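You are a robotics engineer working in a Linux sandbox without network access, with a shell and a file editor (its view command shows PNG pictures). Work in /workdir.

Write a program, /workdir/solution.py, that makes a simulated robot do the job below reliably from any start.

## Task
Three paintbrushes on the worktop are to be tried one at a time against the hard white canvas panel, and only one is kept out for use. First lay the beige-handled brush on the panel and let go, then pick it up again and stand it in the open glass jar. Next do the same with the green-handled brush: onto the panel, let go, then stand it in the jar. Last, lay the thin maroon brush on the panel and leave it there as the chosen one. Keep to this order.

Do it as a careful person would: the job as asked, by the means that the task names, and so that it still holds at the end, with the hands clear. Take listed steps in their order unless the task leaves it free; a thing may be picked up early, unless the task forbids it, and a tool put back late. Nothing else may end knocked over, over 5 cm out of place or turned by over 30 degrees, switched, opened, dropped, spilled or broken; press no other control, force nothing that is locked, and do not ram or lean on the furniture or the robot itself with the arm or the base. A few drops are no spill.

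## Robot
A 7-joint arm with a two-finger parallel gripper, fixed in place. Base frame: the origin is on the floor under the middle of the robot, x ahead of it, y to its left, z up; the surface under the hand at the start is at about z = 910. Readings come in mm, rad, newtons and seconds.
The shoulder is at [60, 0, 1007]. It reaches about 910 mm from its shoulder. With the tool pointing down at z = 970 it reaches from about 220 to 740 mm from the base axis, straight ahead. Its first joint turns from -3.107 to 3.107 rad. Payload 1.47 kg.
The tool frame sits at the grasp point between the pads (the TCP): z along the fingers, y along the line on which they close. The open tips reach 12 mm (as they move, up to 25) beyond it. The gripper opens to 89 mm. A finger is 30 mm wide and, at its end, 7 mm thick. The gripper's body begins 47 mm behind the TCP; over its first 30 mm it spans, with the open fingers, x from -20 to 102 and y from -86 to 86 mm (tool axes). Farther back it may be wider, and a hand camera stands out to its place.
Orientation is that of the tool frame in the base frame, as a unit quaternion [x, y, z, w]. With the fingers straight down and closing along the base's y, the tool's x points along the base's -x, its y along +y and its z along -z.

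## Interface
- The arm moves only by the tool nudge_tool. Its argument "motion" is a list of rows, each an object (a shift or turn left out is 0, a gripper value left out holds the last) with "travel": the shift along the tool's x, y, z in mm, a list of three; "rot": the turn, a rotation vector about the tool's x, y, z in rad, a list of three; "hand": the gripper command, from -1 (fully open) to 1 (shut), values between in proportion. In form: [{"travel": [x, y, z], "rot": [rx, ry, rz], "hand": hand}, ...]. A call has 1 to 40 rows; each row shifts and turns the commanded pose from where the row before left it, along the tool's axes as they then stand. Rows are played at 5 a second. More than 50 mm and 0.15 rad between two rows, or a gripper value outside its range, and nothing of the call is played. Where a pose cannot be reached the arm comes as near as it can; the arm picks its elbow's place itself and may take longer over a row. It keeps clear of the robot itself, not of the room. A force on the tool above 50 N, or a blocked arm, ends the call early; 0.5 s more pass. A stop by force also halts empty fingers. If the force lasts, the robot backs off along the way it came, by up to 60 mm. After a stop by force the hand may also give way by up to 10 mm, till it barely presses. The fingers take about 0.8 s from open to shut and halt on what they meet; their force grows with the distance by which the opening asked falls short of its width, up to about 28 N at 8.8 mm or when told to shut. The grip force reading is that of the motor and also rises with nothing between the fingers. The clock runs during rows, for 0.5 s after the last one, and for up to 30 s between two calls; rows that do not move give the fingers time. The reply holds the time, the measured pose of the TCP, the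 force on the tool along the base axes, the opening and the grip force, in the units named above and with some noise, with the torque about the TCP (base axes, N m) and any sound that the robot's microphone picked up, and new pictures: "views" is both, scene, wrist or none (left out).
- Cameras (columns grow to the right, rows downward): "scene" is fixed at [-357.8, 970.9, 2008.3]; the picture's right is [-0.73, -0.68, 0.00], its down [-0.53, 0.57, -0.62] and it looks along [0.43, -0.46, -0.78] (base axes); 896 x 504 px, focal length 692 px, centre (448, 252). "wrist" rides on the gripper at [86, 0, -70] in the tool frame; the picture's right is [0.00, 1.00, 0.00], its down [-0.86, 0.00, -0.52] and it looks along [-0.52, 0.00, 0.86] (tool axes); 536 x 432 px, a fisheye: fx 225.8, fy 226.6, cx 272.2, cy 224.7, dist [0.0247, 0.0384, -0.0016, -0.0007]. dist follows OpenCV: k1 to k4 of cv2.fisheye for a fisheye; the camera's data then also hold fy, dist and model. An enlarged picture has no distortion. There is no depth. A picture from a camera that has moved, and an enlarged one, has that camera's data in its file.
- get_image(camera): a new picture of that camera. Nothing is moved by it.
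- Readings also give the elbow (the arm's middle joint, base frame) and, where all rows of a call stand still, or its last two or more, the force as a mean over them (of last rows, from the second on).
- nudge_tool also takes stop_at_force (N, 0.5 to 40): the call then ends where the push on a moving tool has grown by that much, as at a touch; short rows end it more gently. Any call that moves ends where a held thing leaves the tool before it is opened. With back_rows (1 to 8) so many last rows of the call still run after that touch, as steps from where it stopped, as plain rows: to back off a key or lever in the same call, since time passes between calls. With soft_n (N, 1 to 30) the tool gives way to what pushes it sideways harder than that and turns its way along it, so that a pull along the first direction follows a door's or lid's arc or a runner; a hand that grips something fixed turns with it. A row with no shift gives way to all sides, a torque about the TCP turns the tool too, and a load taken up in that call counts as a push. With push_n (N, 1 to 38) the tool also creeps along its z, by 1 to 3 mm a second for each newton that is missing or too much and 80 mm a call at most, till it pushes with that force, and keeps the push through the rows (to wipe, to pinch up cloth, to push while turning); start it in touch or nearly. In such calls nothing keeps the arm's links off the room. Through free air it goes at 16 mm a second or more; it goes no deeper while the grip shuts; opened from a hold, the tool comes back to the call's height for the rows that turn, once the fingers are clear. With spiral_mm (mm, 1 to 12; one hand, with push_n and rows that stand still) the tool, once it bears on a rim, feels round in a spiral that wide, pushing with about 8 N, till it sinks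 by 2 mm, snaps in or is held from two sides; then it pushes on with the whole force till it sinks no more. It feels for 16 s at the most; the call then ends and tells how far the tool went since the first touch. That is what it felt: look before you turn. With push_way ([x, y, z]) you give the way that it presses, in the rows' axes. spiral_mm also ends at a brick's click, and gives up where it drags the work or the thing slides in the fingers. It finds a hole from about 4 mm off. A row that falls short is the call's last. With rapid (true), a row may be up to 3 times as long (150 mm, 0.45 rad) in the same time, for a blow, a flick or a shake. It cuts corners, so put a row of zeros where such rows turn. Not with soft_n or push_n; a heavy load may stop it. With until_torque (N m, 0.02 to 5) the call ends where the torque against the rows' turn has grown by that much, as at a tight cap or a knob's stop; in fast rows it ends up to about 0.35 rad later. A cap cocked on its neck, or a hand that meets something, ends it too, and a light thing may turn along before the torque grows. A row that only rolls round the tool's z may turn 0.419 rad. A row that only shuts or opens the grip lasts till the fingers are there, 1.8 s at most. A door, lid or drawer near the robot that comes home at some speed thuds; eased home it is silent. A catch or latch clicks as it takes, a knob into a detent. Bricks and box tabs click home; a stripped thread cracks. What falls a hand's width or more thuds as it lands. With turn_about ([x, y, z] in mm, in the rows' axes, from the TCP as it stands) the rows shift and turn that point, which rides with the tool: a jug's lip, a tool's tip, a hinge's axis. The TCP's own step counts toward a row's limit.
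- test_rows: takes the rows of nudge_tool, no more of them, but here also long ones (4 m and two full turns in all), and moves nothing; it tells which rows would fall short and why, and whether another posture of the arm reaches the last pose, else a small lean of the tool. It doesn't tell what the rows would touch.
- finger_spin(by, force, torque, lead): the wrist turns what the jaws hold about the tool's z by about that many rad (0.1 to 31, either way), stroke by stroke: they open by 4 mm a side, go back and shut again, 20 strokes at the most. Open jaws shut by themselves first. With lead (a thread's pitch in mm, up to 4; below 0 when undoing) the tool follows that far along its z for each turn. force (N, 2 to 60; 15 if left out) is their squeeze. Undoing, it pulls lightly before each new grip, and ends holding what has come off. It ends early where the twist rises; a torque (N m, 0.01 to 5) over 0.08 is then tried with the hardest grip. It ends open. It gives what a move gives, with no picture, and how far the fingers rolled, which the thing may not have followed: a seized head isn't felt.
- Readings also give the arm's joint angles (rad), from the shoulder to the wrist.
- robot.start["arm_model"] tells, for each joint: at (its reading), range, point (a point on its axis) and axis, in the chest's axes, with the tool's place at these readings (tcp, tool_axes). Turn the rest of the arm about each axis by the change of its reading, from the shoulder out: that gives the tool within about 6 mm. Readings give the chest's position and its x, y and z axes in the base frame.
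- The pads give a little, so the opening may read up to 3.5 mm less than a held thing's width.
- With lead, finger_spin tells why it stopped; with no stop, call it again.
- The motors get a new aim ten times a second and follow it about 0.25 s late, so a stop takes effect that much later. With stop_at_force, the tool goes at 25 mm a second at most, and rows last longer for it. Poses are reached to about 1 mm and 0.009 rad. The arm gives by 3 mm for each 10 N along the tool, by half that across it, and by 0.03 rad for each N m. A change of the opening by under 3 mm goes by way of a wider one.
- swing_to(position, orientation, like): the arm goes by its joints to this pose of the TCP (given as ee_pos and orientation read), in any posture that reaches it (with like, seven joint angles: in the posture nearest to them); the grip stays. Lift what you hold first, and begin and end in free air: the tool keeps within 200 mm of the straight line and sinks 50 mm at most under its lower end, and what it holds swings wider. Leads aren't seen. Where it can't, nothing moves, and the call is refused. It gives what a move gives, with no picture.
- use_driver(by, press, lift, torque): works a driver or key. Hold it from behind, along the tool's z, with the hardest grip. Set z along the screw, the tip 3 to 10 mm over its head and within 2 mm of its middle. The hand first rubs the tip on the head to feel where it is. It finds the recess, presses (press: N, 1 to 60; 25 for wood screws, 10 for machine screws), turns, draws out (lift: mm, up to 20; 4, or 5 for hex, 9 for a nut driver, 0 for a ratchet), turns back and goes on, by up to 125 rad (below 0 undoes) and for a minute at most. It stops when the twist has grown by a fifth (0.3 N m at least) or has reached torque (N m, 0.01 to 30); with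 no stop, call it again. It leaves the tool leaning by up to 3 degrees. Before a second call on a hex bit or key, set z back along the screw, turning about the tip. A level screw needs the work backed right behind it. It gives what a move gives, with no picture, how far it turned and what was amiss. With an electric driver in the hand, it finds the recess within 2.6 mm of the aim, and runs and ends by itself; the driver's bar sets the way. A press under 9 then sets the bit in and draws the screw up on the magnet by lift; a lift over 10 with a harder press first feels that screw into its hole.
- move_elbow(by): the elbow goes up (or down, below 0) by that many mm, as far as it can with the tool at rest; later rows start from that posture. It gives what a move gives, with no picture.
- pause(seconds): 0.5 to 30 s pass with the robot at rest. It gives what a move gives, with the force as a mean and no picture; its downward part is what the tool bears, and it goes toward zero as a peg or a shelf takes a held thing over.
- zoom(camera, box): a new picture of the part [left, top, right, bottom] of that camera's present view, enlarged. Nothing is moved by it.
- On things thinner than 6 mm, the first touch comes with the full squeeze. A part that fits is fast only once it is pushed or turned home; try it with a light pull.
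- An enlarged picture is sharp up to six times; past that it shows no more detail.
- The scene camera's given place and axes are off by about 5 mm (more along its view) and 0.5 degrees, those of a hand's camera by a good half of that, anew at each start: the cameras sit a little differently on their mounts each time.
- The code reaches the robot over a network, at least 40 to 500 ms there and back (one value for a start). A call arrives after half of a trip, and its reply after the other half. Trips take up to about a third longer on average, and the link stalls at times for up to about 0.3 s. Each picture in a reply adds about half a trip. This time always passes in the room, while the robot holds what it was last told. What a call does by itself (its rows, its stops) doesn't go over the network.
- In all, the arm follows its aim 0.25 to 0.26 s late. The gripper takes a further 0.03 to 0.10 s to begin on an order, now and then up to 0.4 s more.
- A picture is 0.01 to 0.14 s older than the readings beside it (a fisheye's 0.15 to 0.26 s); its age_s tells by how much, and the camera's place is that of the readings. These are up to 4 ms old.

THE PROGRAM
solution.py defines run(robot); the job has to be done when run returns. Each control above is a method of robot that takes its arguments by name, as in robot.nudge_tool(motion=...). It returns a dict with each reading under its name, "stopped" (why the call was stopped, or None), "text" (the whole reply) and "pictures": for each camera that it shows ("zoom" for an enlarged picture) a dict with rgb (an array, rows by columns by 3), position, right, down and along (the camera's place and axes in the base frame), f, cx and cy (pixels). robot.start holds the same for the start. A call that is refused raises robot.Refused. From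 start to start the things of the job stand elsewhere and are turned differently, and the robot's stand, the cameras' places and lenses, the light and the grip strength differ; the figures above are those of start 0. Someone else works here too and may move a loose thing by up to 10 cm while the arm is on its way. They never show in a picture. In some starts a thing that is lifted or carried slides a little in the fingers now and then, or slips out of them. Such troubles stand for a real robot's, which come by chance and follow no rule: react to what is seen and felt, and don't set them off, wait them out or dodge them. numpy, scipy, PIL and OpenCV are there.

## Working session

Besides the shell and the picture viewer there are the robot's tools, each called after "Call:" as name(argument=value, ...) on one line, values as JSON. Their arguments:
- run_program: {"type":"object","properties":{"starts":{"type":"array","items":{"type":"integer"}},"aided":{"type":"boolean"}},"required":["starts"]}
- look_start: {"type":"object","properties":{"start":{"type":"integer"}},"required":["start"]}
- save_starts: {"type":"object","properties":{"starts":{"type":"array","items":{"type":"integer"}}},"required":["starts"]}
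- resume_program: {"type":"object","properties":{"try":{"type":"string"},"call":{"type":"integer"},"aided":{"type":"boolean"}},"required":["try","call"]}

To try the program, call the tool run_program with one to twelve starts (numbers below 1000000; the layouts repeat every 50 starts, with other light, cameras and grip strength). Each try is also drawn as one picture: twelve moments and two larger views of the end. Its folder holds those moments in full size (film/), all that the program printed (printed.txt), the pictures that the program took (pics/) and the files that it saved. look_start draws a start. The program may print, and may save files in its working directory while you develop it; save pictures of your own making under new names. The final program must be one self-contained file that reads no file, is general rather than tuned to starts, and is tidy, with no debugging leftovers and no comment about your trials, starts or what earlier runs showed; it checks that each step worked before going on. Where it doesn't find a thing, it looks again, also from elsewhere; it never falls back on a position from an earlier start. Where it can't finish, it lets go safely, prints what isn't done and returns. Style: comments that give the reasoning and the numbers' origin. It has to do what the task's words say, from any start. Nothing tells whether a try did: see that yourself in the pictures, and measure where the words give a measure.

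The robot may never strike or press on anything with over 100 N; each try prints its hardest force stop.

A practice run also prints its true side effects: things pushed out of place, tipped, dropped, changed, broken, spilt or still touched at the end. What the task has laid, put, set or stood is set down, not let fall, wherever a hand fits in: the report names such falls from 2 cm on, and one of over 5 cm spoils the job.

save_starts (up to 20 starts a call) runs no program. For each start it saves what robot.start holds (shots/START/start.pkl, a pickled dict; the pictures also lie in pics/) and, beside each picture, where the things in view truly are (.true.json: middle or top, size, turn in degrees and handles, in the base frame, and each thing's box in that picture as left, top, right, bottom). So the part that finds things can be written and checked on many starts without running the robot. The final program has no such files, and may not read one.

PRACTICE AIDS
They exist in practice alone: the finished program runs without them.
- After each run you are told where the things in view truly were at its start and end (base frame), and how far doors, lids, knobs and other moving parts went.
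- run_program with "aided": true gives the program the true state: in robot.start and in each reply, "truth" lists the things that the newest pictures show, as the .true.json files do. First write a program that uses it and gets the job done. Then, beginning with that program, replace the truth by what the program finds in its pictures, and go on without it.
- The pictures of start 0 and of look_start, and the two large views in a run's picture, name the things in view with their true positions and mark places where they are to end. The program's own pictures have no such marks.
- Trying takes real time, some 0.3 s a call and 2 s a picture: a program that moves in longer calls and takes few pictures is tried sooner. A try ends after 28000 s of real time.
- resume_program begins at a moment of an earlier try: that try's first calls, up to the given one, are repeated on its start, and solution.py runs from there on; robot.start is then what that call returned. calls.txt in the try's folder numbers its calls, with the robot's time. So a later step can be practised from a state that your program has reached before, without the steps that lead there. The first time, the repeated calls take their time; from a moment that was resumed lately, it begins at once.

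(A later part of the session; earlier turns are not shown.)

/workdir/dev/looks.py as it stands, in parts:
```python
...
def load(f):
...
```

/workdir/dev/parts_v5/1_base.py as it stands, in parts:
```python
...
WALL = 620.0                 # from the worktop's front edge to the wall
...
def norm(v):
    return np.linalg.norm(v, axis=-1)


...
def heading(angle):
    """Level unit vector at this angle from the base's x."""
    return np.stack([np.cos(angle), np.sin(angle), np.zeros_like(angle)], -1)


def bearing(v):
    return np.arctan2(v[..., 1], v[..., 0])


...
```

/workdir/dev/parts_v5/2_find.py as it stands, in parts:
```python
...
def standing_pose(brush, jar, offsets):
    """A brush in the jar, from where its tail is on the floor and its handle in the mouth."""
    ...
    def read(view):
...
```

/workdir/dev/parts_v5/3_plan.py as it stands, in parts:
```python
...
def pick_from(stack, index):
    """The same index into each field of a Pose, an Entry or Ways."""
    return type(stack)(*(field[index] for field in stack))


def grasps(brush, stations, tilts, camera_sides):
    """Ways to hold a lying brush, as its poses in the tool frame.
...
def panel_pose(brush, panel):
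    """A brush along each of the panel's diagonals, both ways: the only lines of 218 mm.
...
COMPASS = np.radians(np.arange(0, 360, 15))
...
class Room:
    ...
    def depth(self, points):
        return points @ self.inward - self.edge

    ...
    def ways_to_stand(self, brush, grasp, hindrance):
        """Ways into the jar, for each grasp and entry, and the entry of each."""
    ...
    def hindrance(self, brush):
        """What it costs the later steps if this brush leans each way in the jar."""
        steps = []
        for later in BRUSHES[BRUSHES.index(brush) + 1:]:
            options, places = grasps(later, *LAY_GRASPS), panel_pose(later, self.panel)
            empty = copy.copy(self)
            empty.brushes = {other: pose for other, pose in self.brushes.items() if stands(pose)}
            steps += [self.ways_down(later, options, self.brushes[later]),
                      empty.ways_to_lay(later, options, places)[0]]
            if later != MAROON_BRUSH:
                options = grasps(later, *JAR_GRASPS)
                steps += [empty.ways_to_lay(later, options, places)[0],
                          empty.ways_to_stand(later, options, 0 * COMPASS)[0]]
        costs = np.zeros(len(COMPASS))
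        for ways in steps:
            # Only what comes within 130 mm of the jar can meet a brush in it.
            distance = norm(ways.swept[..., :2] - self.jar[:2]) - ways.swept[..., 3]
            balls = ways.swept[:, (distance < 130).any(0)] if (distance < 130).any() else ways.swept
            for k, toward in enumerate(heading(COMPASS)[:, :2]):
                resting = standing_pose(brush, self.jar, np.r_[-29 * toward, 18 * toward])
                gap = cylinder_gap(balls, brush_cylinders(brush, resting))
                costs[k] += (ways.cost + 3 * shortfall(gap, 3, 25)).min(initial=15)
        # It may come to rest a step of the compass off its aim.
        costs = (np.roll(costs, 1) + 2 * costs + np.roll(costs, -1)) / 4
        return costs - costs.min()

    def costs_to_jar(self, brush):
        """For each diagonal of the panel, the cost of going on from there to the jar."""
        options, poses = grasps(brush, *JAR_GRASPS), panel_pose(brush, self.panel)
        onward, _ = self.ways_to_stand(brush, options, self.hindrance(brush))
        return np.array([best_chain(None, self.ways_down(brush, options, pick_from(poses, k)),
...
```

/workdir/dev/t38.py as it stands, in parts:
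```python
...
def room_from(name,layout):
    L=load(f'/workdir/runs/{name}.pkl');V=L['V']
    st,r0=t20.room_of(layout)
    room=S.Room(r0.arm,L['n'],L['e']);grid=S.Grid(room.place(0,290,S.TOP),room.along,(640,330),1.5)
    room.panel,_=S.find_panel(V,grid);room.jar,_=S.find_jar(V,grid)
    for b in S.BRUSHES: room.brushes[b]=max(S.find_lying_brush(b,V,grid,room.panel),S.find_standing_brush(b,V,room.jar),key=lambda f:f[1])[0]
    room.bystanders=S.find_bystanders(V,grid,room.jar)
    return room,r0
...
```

```bash
cd /workdir; ls runs | tail -5; ls runs/*024* | head -30; cat dev/t20.py; echo ----; cat dev/t38.py; echo ----; cat dev/t27.py; echo ---; cat dev/lays.py; echo; echo ---; cat dev/lib.py
```

```text
024_start205
024_start206
024_start207
024_start208
024_start209
runs/024_start200:
calls.txt
film
film.png
pics
printed.txt
solution.py

runs/024_start201:
calls.txt
film
film.png
pics
printed.txt
solution.py

runs/024_start202:
calls.txt
film
film.png
pics
printed.txt
solution.py

runs/024_start203:
calls.txt
film
film.png
pics
printed.txt
from lib import *
import json
def truth(s):
    st=pickle.load(open(f'/workdir/shots/{s}/start.pkl','rb'))
    f=(glob.glob(f'/workdir/runs/006_start{s}/views.pkl')+glob.glob(f'/workdir/runs/006_start{s+50}/views.pkl')+glob.glob(f'/workdir/runs/005_start{s}/views.pkl'))[0]
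    D=pickle.load(open(f,'rb'));T=[]
    for v in D['views']:
        for x in v[3] or []:
            if not any(x['name']==y['name'] and x.get('centre')==y.get('centre') for y in T): T.append(x)
    st=dict(D['views'][0][1],pictures={'scene':D['views'][0][2],'wrist':D['views'][1][2]},arm_model=D['model'])
    return st,T
def room_of(s,oriented=True):
    st,T=truth(s);arm=S.Arm(st)
    V=[mkview(arm,c,st,st['pictures'][c]) for c in('scene','wrist')]
    room=S.Room(arm,*S.find_front_edge(V));room.bystanders=[];flat=[]
    for x in T:
        if 'centre' not in x or 'yaw' not in x: continue
        c=np.array(x['centre']);d=S.heading(np.radians(x['yaw']));n=x['name'];cy=S.cylinder
        if n=='glass jar': room.jar=S.at_height(c,910.)
        if 'canvas' in n: room.panel=S.Pose(S.at_height(c,914.),np.cross(S.UP,d))
        if n=='flat paintbrush': flat.append(S.Pose(c,d))
        if 'maroon' in n: room.brushes[S.MAROON_BRUSH]=S.Pose(c,d)
        if n=='water mister':
            m=c+9*d
            room.bystanders+=([cy(m-o*d,28,0,120) for o in(-14,14)]+[cy(m-o*d,21,120,226) for o in(-24,-2,20,42)]) if oriented else [cy(m,44,0,226),cy(m,62,150,226)]
        if n=='green paint pump': room.bystanders+=[cy(c,54,0,200),cy(c,82,165,200)]
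        if n=='rubber stamp': room.bystanders+=[cy(c,35,0,25),cy(c,20,0,80)]
        if n=='mixing cup': room.bystanders+=[cy(c,32,0,53)]
    for b,p in zip((S.BEIGE_BRUSH,S.GREEN_BRUSH),flat): room.brushes[b]=p
    return st,room
if __name__=='__main__':
  for s in range(20):
    out='%2d'%s
    for oriented in (True,False):
        st,room=room_of(s,oriented)
        if room.jar is None: out+=' no jar';break
        t=time.time();B=S.BEIGE_BRUSH
        G=S.grasps(B,(20,35,46),(20,35,45),(1,))
        w,e=room.ways_to_stand(B,G)
        if oriented: out+=' jar r%.0f d%.0f'%(S.norm((room.jar-room.arm.shoulder)[:2]),room.depth(room.jar))
        out+=' | n%d'%len(w.cost)
        if len(w.cost):
            k=np.argmin(w.cost);out+=' c%.1f g%d az%.0f lean%.0f'%(w.cost[k],w.choice[k],np.degrees(e.azimuth[k]-S.bearing(room.jar-room.arm.shoulder)),np.degrees(e.lean[k]))
            if oriented: out+=' q%s t%.1f'%(w.q[k].round(1),time.time()-t)
    print(out,flush=True)
----
from looks import *
import t20
def room_from(name,layout):
    L=load(f'/workdir/runs/{name}.pkl');V=L['V']
    st,r0=t20.room_of(layout)
    room=S.Room(r0.arm,L['n'],L['e']);grid=S.Grid(room.place(0,290,S.TOP),room.along,(640,330),1.5)
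    room.panel,_=S.find_panel(V,grid);room.jar,_=S.find_jar(V,grid)
    for b in S.BRUSHES: room.brushes[b]=max(S.find_lying_brush(b,V,grid,room.panel),S.find_standing_brush(b,V,room.jar),key=lambda f:f[1])[0]
    room.bystanders=S.find_bystanders(V,grid,room.jar)
    return room,r0
if __name__=='__main__':
    room,r0=room_from(sys.argv[1],int(sys.argv[2]))
    pickle.dump((room.inward,room.edge,tuple(room.panel),room.jar,{b.name:tuple(p) for b,p in room.brushes.items()},room.bystanders),open('/tmp/room.pkl','wb'))
    print(np.round(room.bystanders));print(np.round(r0.bystanders));print(room.jar,room.brushes[S.BEIGE_BRUSH],room.edge,r0.edge,room.inward,r0.inward)
    w,e=room.ways_to_stand(S.GREEN_BRUSH,S.grasps(S.GREEN_BRUSH,*S.JAR_GRASPS),0*S.COMPASS);print(len(w.cost))
----
# whole-sequence planner test from the truth
from t20 import *
def stack(*p): return S.stack(*p)
def simulate(st,room,verbose=False):
    q=np.array([0.9,-0.2,0.0,1.8,0,1.2,0.]);q[0]=S.bearing(room.inward);out='';T=0
    ways=room.ways(None,room.place(0,200,1195)[None,None],(Rotation.from_euler("z", S.bearing(room.inward))*Rotation.from_euler("x", np.pi) * Rotation.from_euler("y", 0.42)).as_matrix()[None,None],np.zeros(1))
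    q=ways.q[np.argmin(ways.cost+S.effort(q,ways.q))]
    def go(ways,cost,held=None,grasp=None,tag=''):
        nonlocal q,out
        balls=S.hand_balls(32 if not held else 13)
        if held: balls=np.vstack([balls,S.brush_balls(held,grasp)])
        for n,k in enumerate(np.argsort(cost)[:min(np.isfinite(cost).sum(),8)]):
            r=room.route(q,ways.q[k],balls,held)
            if r is not None:
                q=ways.q[k];out+=' %s%.1f%s%s%s'%(tag,ways.cost[k],'+'*(len(r)-1),'!'*n,'F' if q[5]<0.2 else '');return k
        raise S.Setback(tag+' n%d'%np.isfinite(cost).sum())
    try:
        for b in S.BRUSHES:
            out+=' |'
            then=np.zeros(4) if b==S.MAROON_BRUSH else room.costs_to_jar(b)
            def onward(o):
                w,d=room.ways_to_lay(b,o,S.panel_pose(b,room.panel));return w._replace(cost=w.cost+then[d]-then.min()),d
            o=S.grasps(b,*S.LAY_GRASPS);w=room.ways_down(b,o,room.brushes[b])
            g=S.pick_from(o,w.choice[go(w,S.best_chain(q,w,onward(o)[0]),tag='p')]);room.brushes.pop(b)
            w,d=onward(stack(g));room.brushes[b]=S.pick_from(S.panel_pose(b,room.panel),d[go(w,w.cost+S.effort(q,w.q),b,g,'l')])
            if b==S.MAROON_BRUSH: break
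            h=room.hindrance(b);o=S.grasps(b,*S.JAR_GRASPS);w=room.ways_down(b,o,room.brushes[b])
            if verbose: print(h.round(1))
            g=S.pick_from(o,w.choice[go(w,S.best_chain(q,w,room.ways_to_stand(b,o,h)[0]),tag='p')]);room.brushes.pop(b)
            w,e=room.ways_to_stand(b,stack(g),h);k=go(w,w.cost+S.effort(q,w.q),b,g,'s');e=S.pick_from(e,k)
            out+='(t%.0f s%.0f turn%.0f%s)'%(np.degrees(np.arcsin(-g.axis[2])),S.station(g),np.degrees(e.toward-e.azimuth),' bow' if e.bow else '')
            pose,side=S.jar_pose(b,room.jar,e,0.);p,R=S.tool_pose(g,pose,side)
            q=q[None]
            for pp in (p+70*pose.axis,p,p-70*R[:,2]): q=room.arm.solve(pp[None],R[None],q,5)[0]
            q=q[0];t=S.heading(e.toward)[:2];room.brushes[b]=S.standing_pose(b,room.jar,np.r_[-29*t,18*t])
    except S.Setback as x: out+=' FAIL '+str(x)
    return out
if __name__=='__main__':
    for s in map(int,sys.argv[1:]):
        st,room=room_of(s);t=time.time()
        if room.jar is None or len(room.brushes)<3: print(s,'incomplete');continue
        print('%2d'%s,simulate(st,room,len(sys.argv)<4),' %.0fs'%(time.time()-t),flush=True)
---
import sys, glob
from PIL import Image, ImageDraw
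run, starts = sys.argv[1], sys.argv[2:]
w,h=240,250
W=Image.new('RGB',(w*6,h*((len(starts)+1)//2)))
for k,s in enumerate(starts):
    f=sorted(glob.glob(f'/workdir/runs/{run}_start{s}/pics/*wrist.png'))
    for j,n in enumerate((6,19,32)):
        im=Image.open(f[6+n]).convert('RGB').crop((122,40,422,352)).resize((w,h))
        ImageDraw.Draw(im).text((3,3),f'{s} lay {j+1} ({len(f)})',fill=(0,0,255))
        W.paste(im,(w*(3*(k%2)+j),h*(k//2)))
W.save('m.png')

---
import sys,glob,pickle,types,time,numpy as np,cv2
sys.path.insert(0,'/workdir/dev')
from mont import mont
from scipy.spatial.transform import Rotation
src=''.join(open(f).read() for f in sorted(glob.glob('/workdir/dev/parts/*.py')))
import os
open(f'/tmp/built{os.getpid()}','w').write(src);os.replace(f'/tmp/built{os.getpid()}','/workdir/dev/built.py')
import built as S
def mkview(arm,tag,st,pic,corr=None):
    cam='scene' if 'scene' in tag else 'wrist'
    p=np.array(st['ee_pos']);R=Rotation.from_quat(st['orientation']).as_matrix()
    b=S.hand_balls(st['opening'])
    if cam=='wrist': balls=S.place_balls(b[:-3],p,R)
    else: balls=np.vstack([S.place_balls(b,p,R),arm.balls(np.array([st['joint angles']]))[0]])
    v=S.View(cam,pic,np.zeros(6) if corr is None else corr[cam],balls);v.tag=tag
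    return v
def survey(path):
    D=pickle.load(open(path,'rb'))
    arm=S.Arm({'arm_model':D['model'],'chest position':[0,0,1007]})
    V=[mkview(arm,t,st,p) for t,st,p,tr in D['views']]
    T=[]
    for t,st,p,tr in D['views']:
        for x in tr or []:
            if not any(x['name']==y['name'] and x.get('centre')==y.get('centre') for y in T): T.append(x)
    return D,arm,V,T
```

```bash
cd /workdir; ls runs | grep -E "start(7|57|107|157|207)$"; cat runs/024_start207/printed.txt; ls runs/*start107 runs/*start57; cat dev/looks.py; cat dev/debug.py; sed -n 1,400p runs/024_start207/calls.txt | cut -c1-110 | tail -130
```

```text
005_start7
006_start7
008_start7
009_start7
011_start7
015_start107
016_start107
017_start107
017_start57
024_start207
Setback: no free way for the arm
Setback: no free way for the arm
Setback: no free way for the arm
Setback: no free way for the arm
Setback: no free way for the arm
Setback: no free way for the arm
Not done: the green brush is still to be stood in the jar; the maroon brush is still to be laid on the panel
runs/015_start107:
calls.txt
film
film.png
log.txt
look00.pkl
look01.pkl
look02.pkl
look03.pkl
look04.pkl
look05.pkl
look06.pkl
look07.pkl
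look08.pkl
look09.pkl
look10.pkl
look100.pkl
look101.pkl
look102.pkl
look103.pkl
look104.pkl
look105.pkl
look106.pkl
look107.pkl
look108.pkl
look109.pkl
look11.pkl
look110.pkl
look111.pkl
look112.pkl
look113.pkl
look114.pkl
look115.pkl
look116.pkl
look117.pkl
look118.pkl
look119.pkl
look12.pkl
look120.pkl
look121.pkl
look122.pkl
look123.pkl
look124.pkl
look125.pkl
look126.pkl
look127.pkl
look128.pkl
look129.pkl
look13.pkl
look130.pkl
look131.pkl
look132.pkl
look133.pkl
look134.pkl
look135.pkl
look136.pkl
look137.pkl
look138.pkl
look139.pkl
look14.pkl
look140.pkl
look141.pkl
look142.pkl
look143.pkl
look144.pkl
look145.pkl
look146.pkl
look147.pkl
look148.pkl
look149.pkl
look15.pkl
look150.pkl
look151.pkl
look152.pkl
look153.pkl
look154.pkl
look155.pkl
look156.pkl
look157.pkl
look158.pkl
look159.pkl
look16.pkl
look160.pkl
look161.pkl
look162.pkl
look163.pkl
look164.pkl
look165.pkl
look166.pkl
look167.pkl
look168.pkl
look169.pkl
look17.pkl
look170.pkl
look171.pkl
look172.pkl
look173.pkl
look174.pkl
look175.pkl
look176.pkl
look177.pkl
look178.pkl
look179.pkl
look18.pkl
look180.pkl
look181.pkl
look182.pkl
look183.pkl
look184.pkl
look185.pkl
look186.pkl
look187.pkl
look188.pkl
look189.pkl
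look19.pkl
look190.pkl
look191.pkl
look192.pkl
look193.pkl
look194.pkl
look195.pkl
look196.pkl
look197.pkl
look198.pkl
look199.pkl
look20.pkl
look200.pkl
look201.pkl
look202.pkl
look203.pkl
look204.pkl
look205.pkl
look206.pkl
look207.pkl
look208.pkl
look209.pkl
look21.pkl
look210.pkl
look211.pkl
look212.pkl
look213.pkl
look214.pkl
look215.pkl
look216.pkl
look217.pkl
look218.pkl
look219.pkl
look22.pkl
look220.pkl
look221.pkl
look222.pkl
look223.pkl
look224.pkl
look225.pkl
look226.pkl
look227.pkl
look228.pkl
look229.pkl
look23.pkl
look230.pkl
look231.pkl
look232.pkl
look233.pkl
look234.pkl
look235.pkl
look236.pkl
look237.pkl
look238.pkl
look239.pkl
look24.pkl
look240.pkl
look241.pkl
look242.pkl
look243.pkl
look244.pkl
look245.pkl
look246.pkl
look247.pkl
look248.pkl
look249.pkl
look25.pkl
look250.pkl
look251.pkl
look252.pkl
look253.pkl
look254.pkl
look255.pkl
look256.pkl
look257.pkl
look258.pkl
look259.pkl
look26.pkl
look260.pkl
look261.pkl
look262.pkl
look263.pkl
look264.pkl
look265.pkl
look266.pkl
look267.pkl
look268.pkl
look269.pkl
look27.pkl
look270.pkl
look271.pkl
look272.pkl
look273.pkl
look274.pkl
look275.pkl
look276.pkl
look277.pkl
look278.pkl
look279.pkl
look28.pkl
look280.pkl
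look281.pkl
look282.pkl
look283.pkl
look284.pkl
look285.pkl
look286.pkl
look287.pkl
look288.pkl
look289.pkl
look29.pkl
look290.pkl
look291.pkl
look292.pkl
look293.pkl
look30.pkl
look31.pkl
look32.pkl
look33.pkl
look34.pkl
look35.pkl
look36.pkl
look37.pkl
look38.pkl
look39.pkl
look40.pkl
look41.pkl
look42.pkl
look43.pkl
look44.pkl
look45.pkl
look46.pkl
look47.pkl
look48.pkl
look49.pkl
look50.pkl
look51.pkl
look52.pkl
look53.pkl
look54.pkl
look55.pkl
look56.pkl
look57.pkl
look58.pkl
look59.pkl
look60.pkl
look61.pkl
look62.pkl
look63.pkl
look64.pkl
look65.pkl
look66.pkl
look67.pkl
look68.pkl
look69.pkl
look70.pkl
look71.pkl
look72.pkl
look73.pkl
look74.pkl
look75.pkl
look76.pkl
look77.pkl
look78.pkl
look79.pkl
look80.pkl
look81.pkl
look82.pkl
look83.pkl
look84.pkl
look85.pkl
look86.pkl
look87.pkl
look88.pkl
look89.pkl
look90.pkl
look91.pkl
look92.pkl
look93.pkl
look94.pkl
look95.pkl
look96.pkl
look97.pkl
look98.pkl
look99.pkl
pics
printed.txt
solution.py

runs/016_start107:
calls.txt
film
film.png
log.txt
look00.pkl
look01.pkl
look02.pkl
look03.pkl
look04.pkl
look05.pkl
look06.pkl
look07.pkl
look08.pkl
look09.pkl
look10.pkl
look11.pkl
look12.pkl
look13.pkl
look14.pkl
look15.pkl
look16.pkl
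look17.pkl
look18.pkl
look19.pkl
look20.pkl
look21.pkl
look22.pkl
look23.pkl
look24.pkl
look25.pkl
look26.pkl
look27.pkl
look28.pkl
look29.pkl
look30.pkl
look31.pkl
look32.pkl
look33.pkl
look34.pkl
look35.pkl
look36.pkl
look37.pkl
look38.pkl
look39.pkl
look40.pkl
look41.pkl
look42.pkl
look43.pkl
pics
printed.txt
solution.py

runs/017_start107:
calls.txt
film
film.png
log.txt
look00.pkl
look01.pkl
look02.pkl
look03.pkl
look04.pkl
look05.pkl
look06.pkl
look07.pkl
look08.pkl
look09.pkl
look10.pkl
look11.pkl
look12.pkl
look13.pkl
look14.pkl
look15.pkl
look16.pkl
look17.pkl
look18.pkl
look19.pkl
look20.pkl
look21.pkl
look22.pkl
look23.pkl
look24.pkl
look25.pkl
look26.pkl
look27.pkl
look28.pkl
look29.pkl
look30.pkl
look31.pkl
look32.pkl
look33.pkl
look34.pkl
pics
printed.txt
solution.py

runs/017_start57:
calls.txt
film
film.png
log.txt
look00.pkl
look01.pkl
look02.pkl
look03.pkl
look04.pkl
look05.pkl
look06.pkl
look07.pkl
look08.pkl
look09.pkl
look10.pkl
look11.pkl
look12.pkl
look13.pkl
look14.pkl
look15.pkl
look16.pkl
look17.pkl
look18.pkl
look19.pkl
look20.pkl
look21.pkl
look22.pkl
look23.pkl
look24.pkl
look25.pkl
look26.pkl
look27.pkl
look28.pkl
look29.pkl
look30.pkl
look31.pkl
look32.pkl
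look33.pkl
look34.pkl
pics
printed.txt
solution.py
from lib import *
def load(f):
    L=pickle.load(open(f,'rb'));V=[]
    for cam,data,free in L['views']:
        v=S.View.__new__(S.View)
        S.View.__init__(v,cam,data,L['corr'][cam],np.array([[0,0,-9e3,1.]]))
        h,w=data['rgb'].shape[:2]
        v.free=np.unpackbits(free)[:h*w].reshape(h,w).astype(np.float32)
        if L['kind']=='look' and cam=='wrist': v.free=S.View(cam,data,L['corr'][cam],S.place_balls(S.hand_balls(L['opening'])[:-3],L['p'],L['R'])).free
        rgb=data['rgb'].astype(np.float32)+8;room=rgb[::2,::2][v.free[::2,::2]>0];g=room.min(1);lo,hi=np.percentile(g,(65,92))
        v.shade=np.log(rgb/np.median(room[(g>=lo)&(g<=hi)],0))
        V.append(v)
    L['V']=V
    return L
def newest(L,word):
    """truth entries of the newest pictures, by name"""
    out=[]
    for x in L['truth'] or []:
        if word in x['name'] and 'centre' in x and not any(S.norm(np.array(x['centre'])-y['centre'])<3 for y in out): out.append(x)
    return out
def show(files,out='m.png',H=330,cols=3):
    ims=[]
    for f in files:
        L=load(f if f.startswith('/') else f'/workdir/runs/{f}.pkl')
        for v in L['V']:
            im=v.data['rgb'][...,::-1].copy();c,_=cv2.findContours(np.uint8(v.free),cv2.RETR_LIST,cv2.CHAIN_APPROX_NONE);cv2.drawContours(im,c,-1,(255,255,0),1);ims.append(im)
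    mont(ims,out,cols,H)
if __name__=='__main__': show(sys.argv[1:])


# ---- development only: logging ----
import pickle, time, traceback
_run = run
def run(robot):
    log = {'calls': [], 'looks': []}
    truth = {}
    def f(v, n=0): return '[' + ' '.join(f'{x:.{n}f}' for x in np.ravel(v)) + ']'
    out = open('log.txt', 'w')
    def note(*a): print(f"{log.get('t', 0):6.1f}", *[str(x).replace('the force on the tool changed by as much as was asked; the commanded pose now lies on the row\'s line, as far along as the tool got', 'TOUCH') for x in a], file=out, flush=True)
    import builtins
    globals()['print'] = lambda *a, **k: builtins.print(*a, **k) if k else (builtins.print(f"{log.get('t', 0):.0f}", *a), note('PRINT', *a))
    class Spy:
        start = robot.start; Refused = robot.Refused
        def __getattr__(self, name):
            def call(**kw):
                try: r = getattr(robot, name)(**kw)
                except robot.Refused as x:
                    note('REFUSED', name, x, f(kw.get('like', []), 2), 'from', f(log.get('q', []), 2)); raise
                if r.get('truth') is not None: log['truth'] = r['truth'] + log.get('truth', [])[:60]
                if 'time_s' in r: log['t'] = r['time_s']; log['q'] = r['joint angles']
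                if name == 'swing_to':
                    d = np.abs(np.array(r['joint angles']) - kw['like']).max()
                    note('  swing', f(r['ee_pos']), f(r['joint angles'], 1), f'dq {d:.2f}' if d > .05 else '', r['stopped'] or '')
                elif name == 'nudge_tool' and (r['stopped'] or 'hand' in kw['motion'][0]):
                    note('  nudge', f(r['ee_pos'], 1), 'F', f(r['force'], 1), 'open', r['opening'], r['gripper_force'], r['stopped'] or '')
                if 'sound' in r or 'thud' in r['text']: note('  SOUND', r.get('sound'), [l for l in r['text'].split('\n') if 'thud' in l])
                return r
            return call
    def true(word, c):
        L = [x for x in log.get('truth', []) if word in x['name'] and 'centre' in x]
        L = [x for x in L[:12] if norm(np.array(x['centre']) - c) < 150] or L
        return min(L[:3], key=lambda x: norm(np.array(x['centre']) - c)) if L else None
    def wrap(name, show):
        old = globals()[name]
        def new(*a):
            r = old(*a); note(' ', name[5:], show(a, r)); return r
        globals()[name] = new
    def versus(word, c):
        x = true(word, c)
        return '' if x is None else f" err {f(c - x['centre'])} yaw {x['yaw']:.0f} tilt {x['tilt']}"
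    def brush(a, r): return f"{a[0].name[:5]} {r[1]:.2f} {f(r[0].centre)} yaw {np.degrees(bearing(r[0].axis)):.0f} tilt {np.degrees(np.arcsin(r[0].axis[2])):.0f}" + versus('paintbrush', r[0].centre)
    def held(a, r):
        c, d = a[3] + a[4] @ r[0].centre, a[4] @ r[0].axis
        x = true('paintbrush', c); tr = ''
        if x is not None:
            ct = (np.array(x['centre']) - a[3]) @ a[4]; tr = f" TRUE-in-hand {f(ct, 1)}"
        return (f"{a[0].name[:5]} {r[1]:.2f} station {(PAD - r[0].centre) @ r[0].axis:.0f} (slid {(r[0].centre - a[2].centre) @ r[0].axis:.0f}) pivot {np.degrees(np.cross(a[2].axis, r[0].axis)[1]):.1f}"
                f" yaw {np.degrees(bearing(d)):.0f} tilt {np.degrees(np.arcsin(d[2])):.0f}" + versus('paintbrush', c) + tr)
    wrap('find_lying_brush', brush); wrap('find_standing_brush', brush); wrap('find_held_brush', held)
    wrap('find_panel', lambda a, r: f"{r[1]:.2f} {f(r[0].centre)} yaw {np.degrees(bearing(r[0].axis)) - 90:.0f}" + versus('canvas', r[0].centre))
    wrap('find_jar', lambda a, r: f"{r[1]:.2f} {f(r[0])}" + versus('glass', r[0] + 51 * UP))
    def step(name):
        old = getattr(Job, name)
        def new(self, *a, **k):
            note(name.upper(), *[getattr(x, 'name', x) for x in a if not isinstance(x, np.ndarray)])
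            return old(self, *a, **k)
        setattr(Job, name, new)
    for name in ('try_on_panel', 'stand_in_jar', 'take_stock', 'put_aside', 'check_all', 'give_up'):
        if hasattr(Job, name): step(name)
    def keeper(name):
        old = getattr(Job, name)
        def new(self, *a, **k):
            views = old(self, *a, **k)
            log['job'] = self
            pickle.dump(dict(kind=name, t=log['t'], p=self.hand.p, R=self.hand.R, q=self.hand.q, opening=self.hand.opening, corr=self.hand.corrections,
                             held=self.held and self.held.name, grasp=self.grasp and tuple(self.grasp), truth=log.get('truth'), n=self.room.inward, e=self.room.edge,
                             views=[(v.camera, v.data, np.packbits(v.free > .99)) for v in views]), open(f"look{len(log['looks']):02d}.pkl", 'wb'))
            note(f"  look{len(log['looks']):02d}"); log['looks'].append(1)
            return views
        setattr(Job, name, new)
    keeper('look'); keeper('survey')
    try: _run(Spy())
    except Exception: print(traceback.format_exc())
233 326.2 s zoom
234 328.6 s swing_to
235 329.7 s pause
236 329.9 s get_image
237 330.1 s zoom
238 330.3 s zoom
239 331.8 s swing_to
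240 333.0 s pause
241 333.1 s get_image
242 333.3 s zoom
243 333.4 s zoom
244 334.7 s swing_to
245 335.8 s pause
246 335.8 s get_image
247 336.0 s zoom
248 336.2 s zoom
249 367.6 s nudge_tool
250 368.8 s pause
251 371.0 s nudge_tool
252 372.1 s pause
253 373.7 s swing_to
254 374.8 s pause
255 376.2 s nudge_tool
256 377.3 s pause
257 377.4 s get_image
258 377.6 s zoom
259 377.8 s zoom
260 379.1 s swing_to
261 380.2 s pause
262 380.3 s get_image
263 380.5 s zoom
264 380.7 s zoom
265 382.3 s swing_to
266 383.5 s pause
267 383.6 s get_image
268 383.7 s zoom
269 383.9 s zoom
270 386.2 s swing_to
271 387.3 s pause
272 387.4 s get_image
273 387.6 s zoom
274 387.8 s zoom
275 389.1 s swing_to
276 390.3 s pause
277 390.4 s get_image
278 390.5 s zoom
279 390.8 s zoom
280 393.0 s swing_to
281 394.1 s pause
282 394.2 s get_image
283 394.4 s zoom
284 394.6 s zoom
285 426.7 s nudge_tool
286 427.9 s pause
287 429.9 s nudge_tool
288 430.9 s pause
289 431.8 s swing_to
290 432.9 s pause
291 434.3 s nudge_tool
292 435.4 s pause
293 435.5 s get_image
294 435.6 s zoom
295 435.8 s zoom
296 437.8 s swing_to
297 438.9 s pause
298 439.1 s get_image
299 439.2 s zoom
300 439.4 s zoom
301 440.7 s swing_to
302 441.8 s pause
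303 441.9 s get_image
304 442.1 s zoom
305 442.3 s zoom
306 444.1 s swing_to
307 445.2 s pause
308 445.3 s get_image
309 445.5 s zoom
310 445.6 s zoom
311 447.3 s swing_to
312 448.4 s pause
313 448.6 s get_image
314 448.7 s zoom
315 448.9 s zoom
316 450.9 s swing_to
317 452.0 s pause
318 452.1 s get_image
319 452.2 s zoom
320 452.4 s zoom
321 484.6 s nudge_tool
322 485.7 s pause
323 487.5 s nudge_tool
324 488.6 s pause
325 489.5 s swing_to
326 490.6 s pause
327 492.0 s nudge_tool
328 493.1 s pause
329 493.2 s get_image
330 493.4 s zoom
331 493.6 s zoom
332 495.1 s swing_to
333 496.2 s pause
334 496.3 s get_image
335 496.4 s zoom
336 496.6 s zoom
337 498.2 s swing_to
338 499.3 s pause
339 499.4 s get_image
340 499.6 s zoom
341 499.8 s zoom
342 501.3 s swing_to
343 502.4 s pause
344 502.5 s get_image
345 502.7 s zoom
346 502.9 s zoom
347 504.1 s swing_to
348 505.2 s pause
349 505.3 s get_image
350 505.4 s zoom
351 505.6 s zoom
352 507.3 s swing_to
353 508.4 s pause
354 508.5 s get_image
355 508.6 s zoom
356 508.8 s zoom
357 540.2 s nudge_tool
358 541.4 s pause
359 543.2 s nudge_tool
360 544.4 s pause
361 547.0 s swing_to
362 548.1 s pause
```

View /workdir/runs/024_start207/film.png

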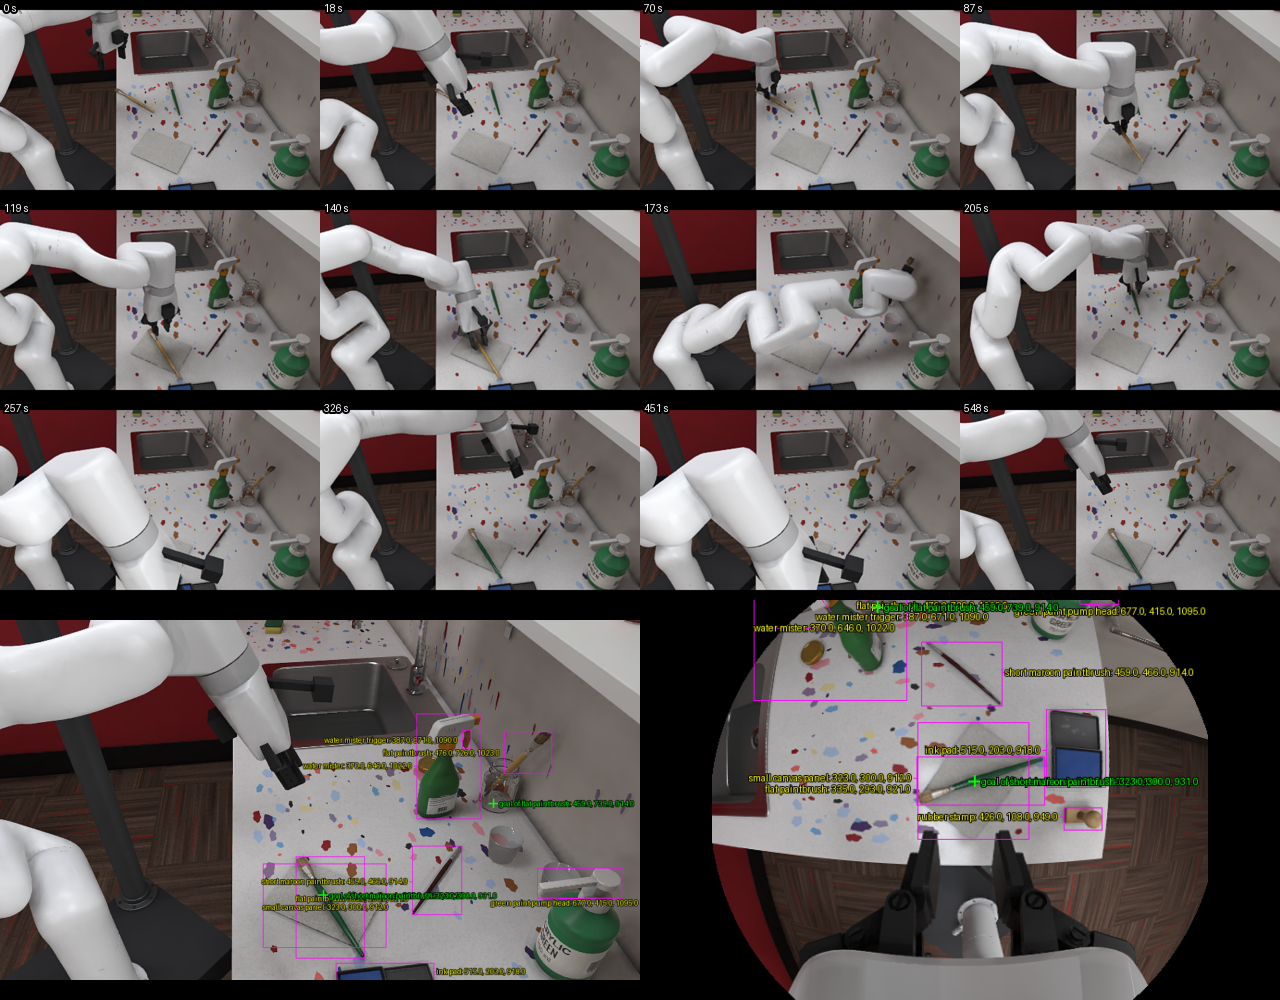

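```bash
cd /workdir/dev; cat > t60.py <<'E'
from t38 import *
room,r0=room_from(sys.argv[1],int(sys.argv[2]))
B,G,M=S.BRUSHES
print('jar',room.jar.round(),'inward',np.degrees(S.bearing(room.inward)).round(),'depth',room.depth(room.jar).round(),'out',np.degrees(S.bearing(room.jar-room.arm.shoulder)).round(), S.norm((room.jar-room.arm.shoulder)[:2]))
print(np.round(room.bystanders))
h=room.hindrance(B)
print('hind',dict(zip(np.degrees(S.COMPASS).round().astype(int).tolist(),h.round(1).tolist())))
o=S.grasps(B,*S.JAR_GRASPS)
w,e=room.ways_to_stand(B,o,h)
print(len(w.cost))
for k in np.argsort(w.cost)[:12]:
    print(w.cost[k].round(2),w.choice[k],*[f'{n} {v:.0f}' for n,v in (('az',np.degrees(e.azimuth[k])),('toward',np.degrees(e.toward[k])%360),('turn',np.degrees(e.toward[k]-e.azimuth[k])))],e.lean[k],e.bow[k],w.q[k].round(1))
room.brushes[G]=S.pick_from(S.panel_pose(G,room.panel),0)
for a in range(0,360,15):
    t=S.heading(np.radians(a))[:2];room.brushes[B]=S.standing_pose(B,room.jar,np.r_[-29*t,18*t])
    w,e=room.ways_to_stand(G,o,0*S.COMPASS)
    print(a,len(w.cost),w.cost.min(initial=99).round(1))
E
python t60.py 017_start107/look00 7; python t60.py 017_start57/look00 7 | head -32
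```

```text
jar [457. 738. 910.] inward 45.0 depth 567.0 out 62.0 838.5227387522583
[[ 353.  626.   28.  910. 1030.]
 [ 371.  647.   28.  910. 1030.]
 [ 347.  618.   21. 1030. 1136.]
 [ 361.  635.   21. 1030. 1136.]
 [ 375.  652.   21. 1030. 1136.]
 [ 389.  669.   21. 1030. 1136.]
 [ 688.  417.   48.  910. 1110.]
 [ 688.  417.   78. 1075. 1110.]
 [ 425.  111.   35.  910.  935.]
 [ 425.  111.   20.  910.  990.]
 [ 637.  555.   32.  910.  963.]
 [ 526.  593.   32.  910.  963.]]
hind {0: 4.3, 15: 2.0, 30: 1.6, 45: 1.0, 60: 0.4, 75: 0.1, 90: 0.0, 105: 0.0, 120: 0.0, 135: 0.1, 150: 0.3, 165: 0.5, 180: 0.7, 195: 1.0, 210: 3.7, 225: 8.2, 240: 10.4, 255: 10.4, 270: 10.4, 285: 10.4, 300: 10.4, 315: 10.4, 330: 10.4, 345: 8.4}
292
4.26 0 az 114 toward 174 turn 60 0.17 0.35 [0.4 1.  1.1 0.9 0.5 0.8 1.5]
4.38 0 az 114 toward 174 turn 60 0.17 0.35 [0.6 0.8 0.4 0.9 1.2 1.  1.4]
4.44 0 az 114 toward 174 turn 60 0.17 0.35 [ 0.9  0.8 -0.3  0.9  1.7  1.3  1.3]
5.08 3 az 114 toward 174 turn 60 0.17 0.35 [0.4 1.  1.1 0.9 0.5 0.8 1.6]
5.21 3 az 114 toward 174 turn 60 0.17 0.35 [0.6 0.8 0.4 0.9 1.2 1.1 1.4]
5.28 3 az 114 toward 174 turn 60 0.17 0.35 [ 0.9  0.8 -0.3  0.9  1.7  1.3  1.4]
5.44 0 az 99 toward 39 turn 300 0.17 0.35 [0.4 1.  1.2 1.  0.5 0.5 1.9]
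5.44 6 az 99 toward 39 turn 300 0.17 0.35 [0.4 1.  1.1 0.9 0.4 0.6 1.9]
5.46 0 az 99 toward 39 turn 300 0.17 0.35 [0.6 0.8 0.5 0.9 1.2 0.7 1.7]
5.49 0 az 99 toward 39 turn 300 0.17 0.35 [ 0.9  0.8 -0.2  0.9  1.7  1.   1.6]
5.55 3 az 99 toward 39 turn 300 0.17 0.35 [0.4 1.  1.2 1.  0.5 0.6 1.9]
5.55 6 az 99 toward 39 turn 300 0.17 0.35 [0.6 0.8 0.5 0.9 1.2 0.8 1.7]
0 67 5.7
15 76 5.3
30 138 4.8
45 165 4.3
60 226 3.8
75 277 3.5
90 337 3.5
105 354 3.4
120 395 3.4
135 360 3.4
150 375 3.5
165 334 3.5
180 312 3.7
195 252 3.8
210 186 4.3
225 95 4.4
240 9 7.0
255 0 99.0
270 0 99.0
285 0 99.0
300 0 99.0
315 0 99.0
330 0 99.0
345 36 6.2
jar [457. 734. 910.] inward 45.0 depth 564.0 out 62.0 834.7895153129625
[[ 356.  621.   28.  910. 1030.]
 [ 370.  645.   28.  910. 1030.]
 [ 351.  612.   21. 1030. 1136.]
 [ 362.  631.   21. 1030. 1136.]
 [ 373.  651.   21. 1030. 1136.]
 [ 384.  670.   21. 1030. 1136.]
 [ 684.  426.   48.  910. 1110.]
 [ 684.  426.   78. 1075. 1110.]
 [ 425.  109.   35.  910.  935.]
 [ 425.  109.   20.  910.  990.]
 [ 639.  553.   32.  910.  963.]
 [ 530.  590.   32.  910.  963.]]
hind {0: 3.9, 15: 1.3, 30: 0.9, 45: 0.5, 60: 0.3, 75: 0.2, 90: 0.1, 105: 0.0, 120: 0.0, 135: 0.0, 150: 0.0, 165: 0.1, 180: 0.1, 195: 0.3, 210: 0.8, 225: 3.6, 240: 8.4, 255: 10.6, 270: 10.6, 285: 10.6, 300: 10.6, 315: 10.6, 330: 10.6, 345: 8.5}
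355
3.07 0 az 114 toward 174 turn 60 0.17 0.35 [0.3 1.  1.1 1.  0.6 0.8 1.5]
3.14 0 az 114 toward 174 turn 60 0.17 0.35 [0.6 0.8 0.4 0.9 1.2 1.  1.3]
3.18 0 az 114 toward 174 turn 60 0.17 0.35 [ 0.9  0.8 -0.3  0.9  1.7  1.3  1.3]
3.51 3 az 114 toward 174 turn 60 0.17 0.35 [0.3 1.  1.1 1.  0.6 0.8 1.5]
3.59 0 az 99 toward 39 turn 300 0.17 0.35 [0.3 1.  1.2 1.  0.5 0.5 1.9]
3.59 3 az 114 toward 174 turn 60 0.17 0.35 [0.6 0.8 0.4 0.9 1.2 1.1 1.4]
3.6 0 az 99 toward 39 turn 300 0.17 0.35 [0.6 0.8 0.5 1.  1.2 0.7 1.6]
3.61 0 az 99 toward 39 turn 300 0.17 0.35 [ 0.9  0.8 -0.2  0.9  1.7  1.   1.6]
3.64 3 az 114 toward 174 turn 60 0.17 0.35 [ 0.9  0.8 -0.3  0.9  1.7  1.3  1.4]
3.79 6 az 99 toward 39 turn 300 0.17 0.35 [0.3 1.  1.2 1.  0.5 0.6 1.9]
3.8 3 az 99 toward 39 turn 300 0.17 0.35 [0.3 1.  1.2 1.  0.5 0.5 1.9]
3.83 3 az 99 toward 39 turn 300 0.17 0.35 [0.6 0.8 0.5 0.9 1.2 0.8 1.7]
0 153 4.8
15 184 4.3
30 242 4.1
45 309 3.7
60 369 3.5
```

```bash
cd /workdir/dev; ls ../runs/024_start207/pics | sed -n 48,72p | tr '\n' ' '; python - <<'E'
import json,glob,numpy as np
for f in sorted(glob.glob('/workdir/runs/024_start207/pics/*wrist.json'))[13:22]:
    d=json.load(open(f));print(f[-16:],{k:np.round(d[k],2).tolist() for k in ('position','right','down','along') if k in d})
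E
```

```text
049_zoom.png 065_wrist.json 065_wrist.png 066_zoom.json 066_zoom.png 070_wrist.json 070_wrist.png 071_zoom.json 071_zoom.png 075_wrist.json 075_wrist.png 076_zoom.json 076_zoom.png 089_wrist.json 089_wrist.png 090_zoom.json 090_zoom.png 097_wrist.json 097_wrist.png 098_zoom.json 098_zoom.png 101_wrist.json 101_wrist.png 102_zoom.json 102_zoom.png s/097_wrist.json {'position': [332.7, 292.4, 1139.6], 'right': [-0.45, -0.9, -0.0], 'down': [-0.89, 0.44, -0.07], 'along': [0.06, -0.03, -1.0]}
s/101_wrist.json {'position': [332.6, 291.6, 1074.6], 'right': [-0.45, -0.9, -0.0], 'down': [-0.89, 0.44, -0.07], 'along': [0.06, -0.03, -1.0]}
s/117_wrist.json {'position': [333.7, 291.2, 1140.1], 'right': [-0.45, -0.89, -0.0], 'down': [-0.89, 0.45, -0.06], 'along': [0.06, -0.03, -1.0]}
s/125_wrist.json {'position': [522.0, 568.5, 1106.4], 'right': [-0.96, -0.16, 0.24], 'down': [0.28, -0.33, 0.9], 'along': [-0.06, 0.93, 0.36]}
s/130_wrist.json {'position': [514.8, 570.2, 1092.6], 'right': [-0.96, -0.16, 0.24], 'down': [0.28, -0.33, 0.9], 'along': [-0.06, 0.93, 0.36]}
s/141_wrist.json {'position': [488.0, 605.5, 1009.7], 'right': [-0.96, -0.16, 0.24], 'down': [0.25, -0.06, 0.97], 'along': [-0.14, 0.99, 0.1]}
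s/149_wrist.json {'position': [505.1, 543.7, 1038.6], 'right': [-0.96, -0.16, 0.24], 'down': [0.25, -0.05, 0.97], 'along': [-0.14, 0.99, 0.09]}
s/160_wrist.json {'position': [236.7, 523.7, 1094.0], 'right': [-0.71, -0.71, 0.0], 'down': [-0.6, 0.61, 0.52], 'along': [-0.37, 0.37, -0.86]}
s/164_wrist.json {'position': [236.4, 520.3, 1029.5], 'right': [-0.71, -0.7, -0.0], 'down': [-0.6, 0.61, 0.52], 'along': [-0.36, 0.37, -0.86]}
```

```bash
cd /workdir/dev; python - <<'E'
p='parts/3_plan.py';s=open(p).read()
old='''        costs = (np.roll(costs, 1) + 2 * costs + np.roll(costs, -1)) / 4
        return costs - costs.min()
'''
new='''        costs = (np.roll(costs, 1) + 2 * costs + np.roll(costs, -1)) / 4
        # Its head reaches 85 mm from the jar's middle. Where that is in the wall, it
        # slides along the wall, to either side.
        walled = self.depth(self.jar + 85 * heading(COMPASS)) > WALL
        costs[walled] = costs[np.roll(walled, 1) | np.roll(walled, -1)].max(initial=0)
        return costs - costs.min()
'''
assert old in s;open(p,'w').write(s.replace(old,new))
E
sed -i 's/^room.brushes\[G\]=/sys.exit()\nroom.brushes[G]=/; s/^print(np.round(room.bystanders))//; s/\[:12\]/[:9]/' t60.py
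python t60.py 017_start107/look00 7; python t60.py 017_start57/look00 7;  python t60.py 016_start107/look00 7
```

```text
jar [457. 738. 910.] inward 45.0 depth 567.0 out 62.0 838.5227387522583
hind {0: 8.4, 15: 8.4, 30: 8.4, 45: 8.4, 60: 8.4, 75: 8.4, 90: 8.4, 105: 0.0, 120: 0.0, 135: 0.1, 150: 0.3, 165: 0.5, 180: 0.7, 195: 1.0, 210: 3.6, 225: 8.2, 240: 10.4, 255: 10.4, 270: 10.4, 285: 10.4, 300: 10.4, 315: 10.4, 330: 10.4, 345: 8.4}
305
4.24 0 az 114 toward 174 turn 60 0.17 0.35 [0.4 1.  1.1 0.9 0.5 0.8 1.5]
4.36 0 az 114 toward 174 turn 60 0.17 0.35 [0.6 0.8 0.4 0.9 1.2 1.  1.4]
4.42 0 az 114 toward 174 turn 60 0.17 0.35 [ 0.9  0.8 -0.3  0.9  1.7  1.3  1.3]
5.06 3 az 114 toward 174 turn 60 0.17 0.35 [0.4 1.  1.1 0.9 0.5 0.8 1.6]
5.19 3 az 114 toward 174 turn 60 0.17 0.35 [0.6 0.8 0.4 0.9 1.2 1.1 1.4]
5.26 3 az 114 toward 174 turn 60 0.17 0.35 [ 0.9  0.8 -0.3  0.9  1.7  1.3  1.4]
5.76 6 az 114 toward 174 turn 60 0.17 0.35 [0.4 1.  1.1 0.9 0.5 0.8 1.6]
5.91 6 az 114 toward 174 turn 60 0.17 0.35 [0.6 0.8 0.4 0.9 1.2 1.1 1.4]
5.99 6 az 114 toward 174 turn 60 0.17 0.35 [ 0.9  0.8 -0.3  0.8  1.7  1.3  1.4]
jar [457. 734. 910.] inward 45.0 depth 564.0 out 62.0 834.7895153129625
hind {0: 8.5, 15: 8.5, 30: 8.5, 45: 8.5, 60: 8.5, 75: 8.5, 90: 8.5, 105: 0.0, 120: 0.0, 135: 0.0, 150: 0.0, 165: 0.1, 180: 0.1, 195: 0.3, 210: 0.8, 225: 3.6, 240: 8.4, 255: 10.6, 270: 10.6, 285: 10.6, 300: 10.6, 315: 10.6, 330: 10.6, 345: 8.5}
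357
3.07 0 az 114 toward 174 turn 60 0.17 0.35 [0.3 1.  1.1 1.  0.6 0.8 1.5]
3.14 0 az 114 toward 174 turn 60 0.17 0.35 [0.6 0.8 0.4 0.9 1.2 1.  1.3]
3.18 0 az 114 toward 174 turn 60 0.17 0.35 [ 0.9  0.8 -0.3  0.9  1.7  1.3  1.3]
3.51 3 az 114 toward 174 turn 60 0.17 0.35 [0.3 1.  1.1 1.  0.6 0.8 1.5]
3.59 3 az 114 toward 174 turn 60 0.17 0.35 [0.6 0.8 0.4 0.9 1.2 1.1 1.4]
3.64 3 az 114 toward 174 turn 60 0.17 0.35 [ 0.9  0.8 -0.3  0.9  1.7  1.3  1.4]
4.0 0 az 107 toward 107 turn 0 0.17 0.35 [0.5 1.  1.1 0.8 0.4 0.7 1.8]
4.1 6 az 114 toward 174 turn 60 0.17 0.35 [0.3 1.  1.1 0.9 0.6 0.8 1.6]
4.18 0 az 107 toward 107 turn 0 0.17 0.35 [0.7 0.9 0.4 0.8 1.1 0.9 1.7]
jar [456. 744. 910.] inward 45.0 depth 570.0 out 62.0 842.6965487560593
hind {0: 8.1, 15: 8.1, 30: 8.1, 45: 8.1, 60: 8.1, 75: 8.1, 90: 8.1, 105: 0.2, 120: 0.1, 135: 0.0, 150: 0.0, 165: 0.0, 180: 0.1, 195: 0.3, 210: 3.0, 225: 7.6, 240: 9.8, 255: 9.8, 270: 9.8, 285: 9.8, 300: 9.8, 315: 9.8, 330: 9.8, 345: 8.1}
194
4.6 0 az 114 toward 174 turn 60 0.17 0.35 [0.4 1.  1.1 0.9 0.5 0.8 1.5]
4.78 0 az 114 toward 174 turn 60 0.17 0.35 [0.6 0.9 0.4 0.8 1.2 1.1 1.4]
4.87 0 az 114 toward 174 turn 60 0.17 0.35 [ 0.9  0.9 -0.2  0.8  1.7  1.3  1.4]
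11.44 4 az 99 toward 309 turn 210 0.3 0.0 [0.5 1.  1.  0.6 0.2 0.9 2.2]
11.54 4 az 99 toward 309 turn 210 0.3 0.0 [0.7 0.9 0.3 0.6 0.8 1.  2.1]
11.55 7 az 107 toward 287 turn 180 0.3 0.0 [0.4 0.9 1.  0.8 0.3 0.9 2. ]
11.55 4 az 99 toward 339 turn 240 0.3 0.35 [0.3 1.  1.1 1.  0.5 0.7 2. ]
11.61 7 az 107 toward 287 turn 180 0.3 0.0 [0.6 0.8 0.3 0.7 0.9 1.1 1.8]
11.65 7 az 107 toward 287 turn 180 0.3 0.0 [ 0.9  0.8 -0.3  0.7  1.4  1.2  1.8]
```

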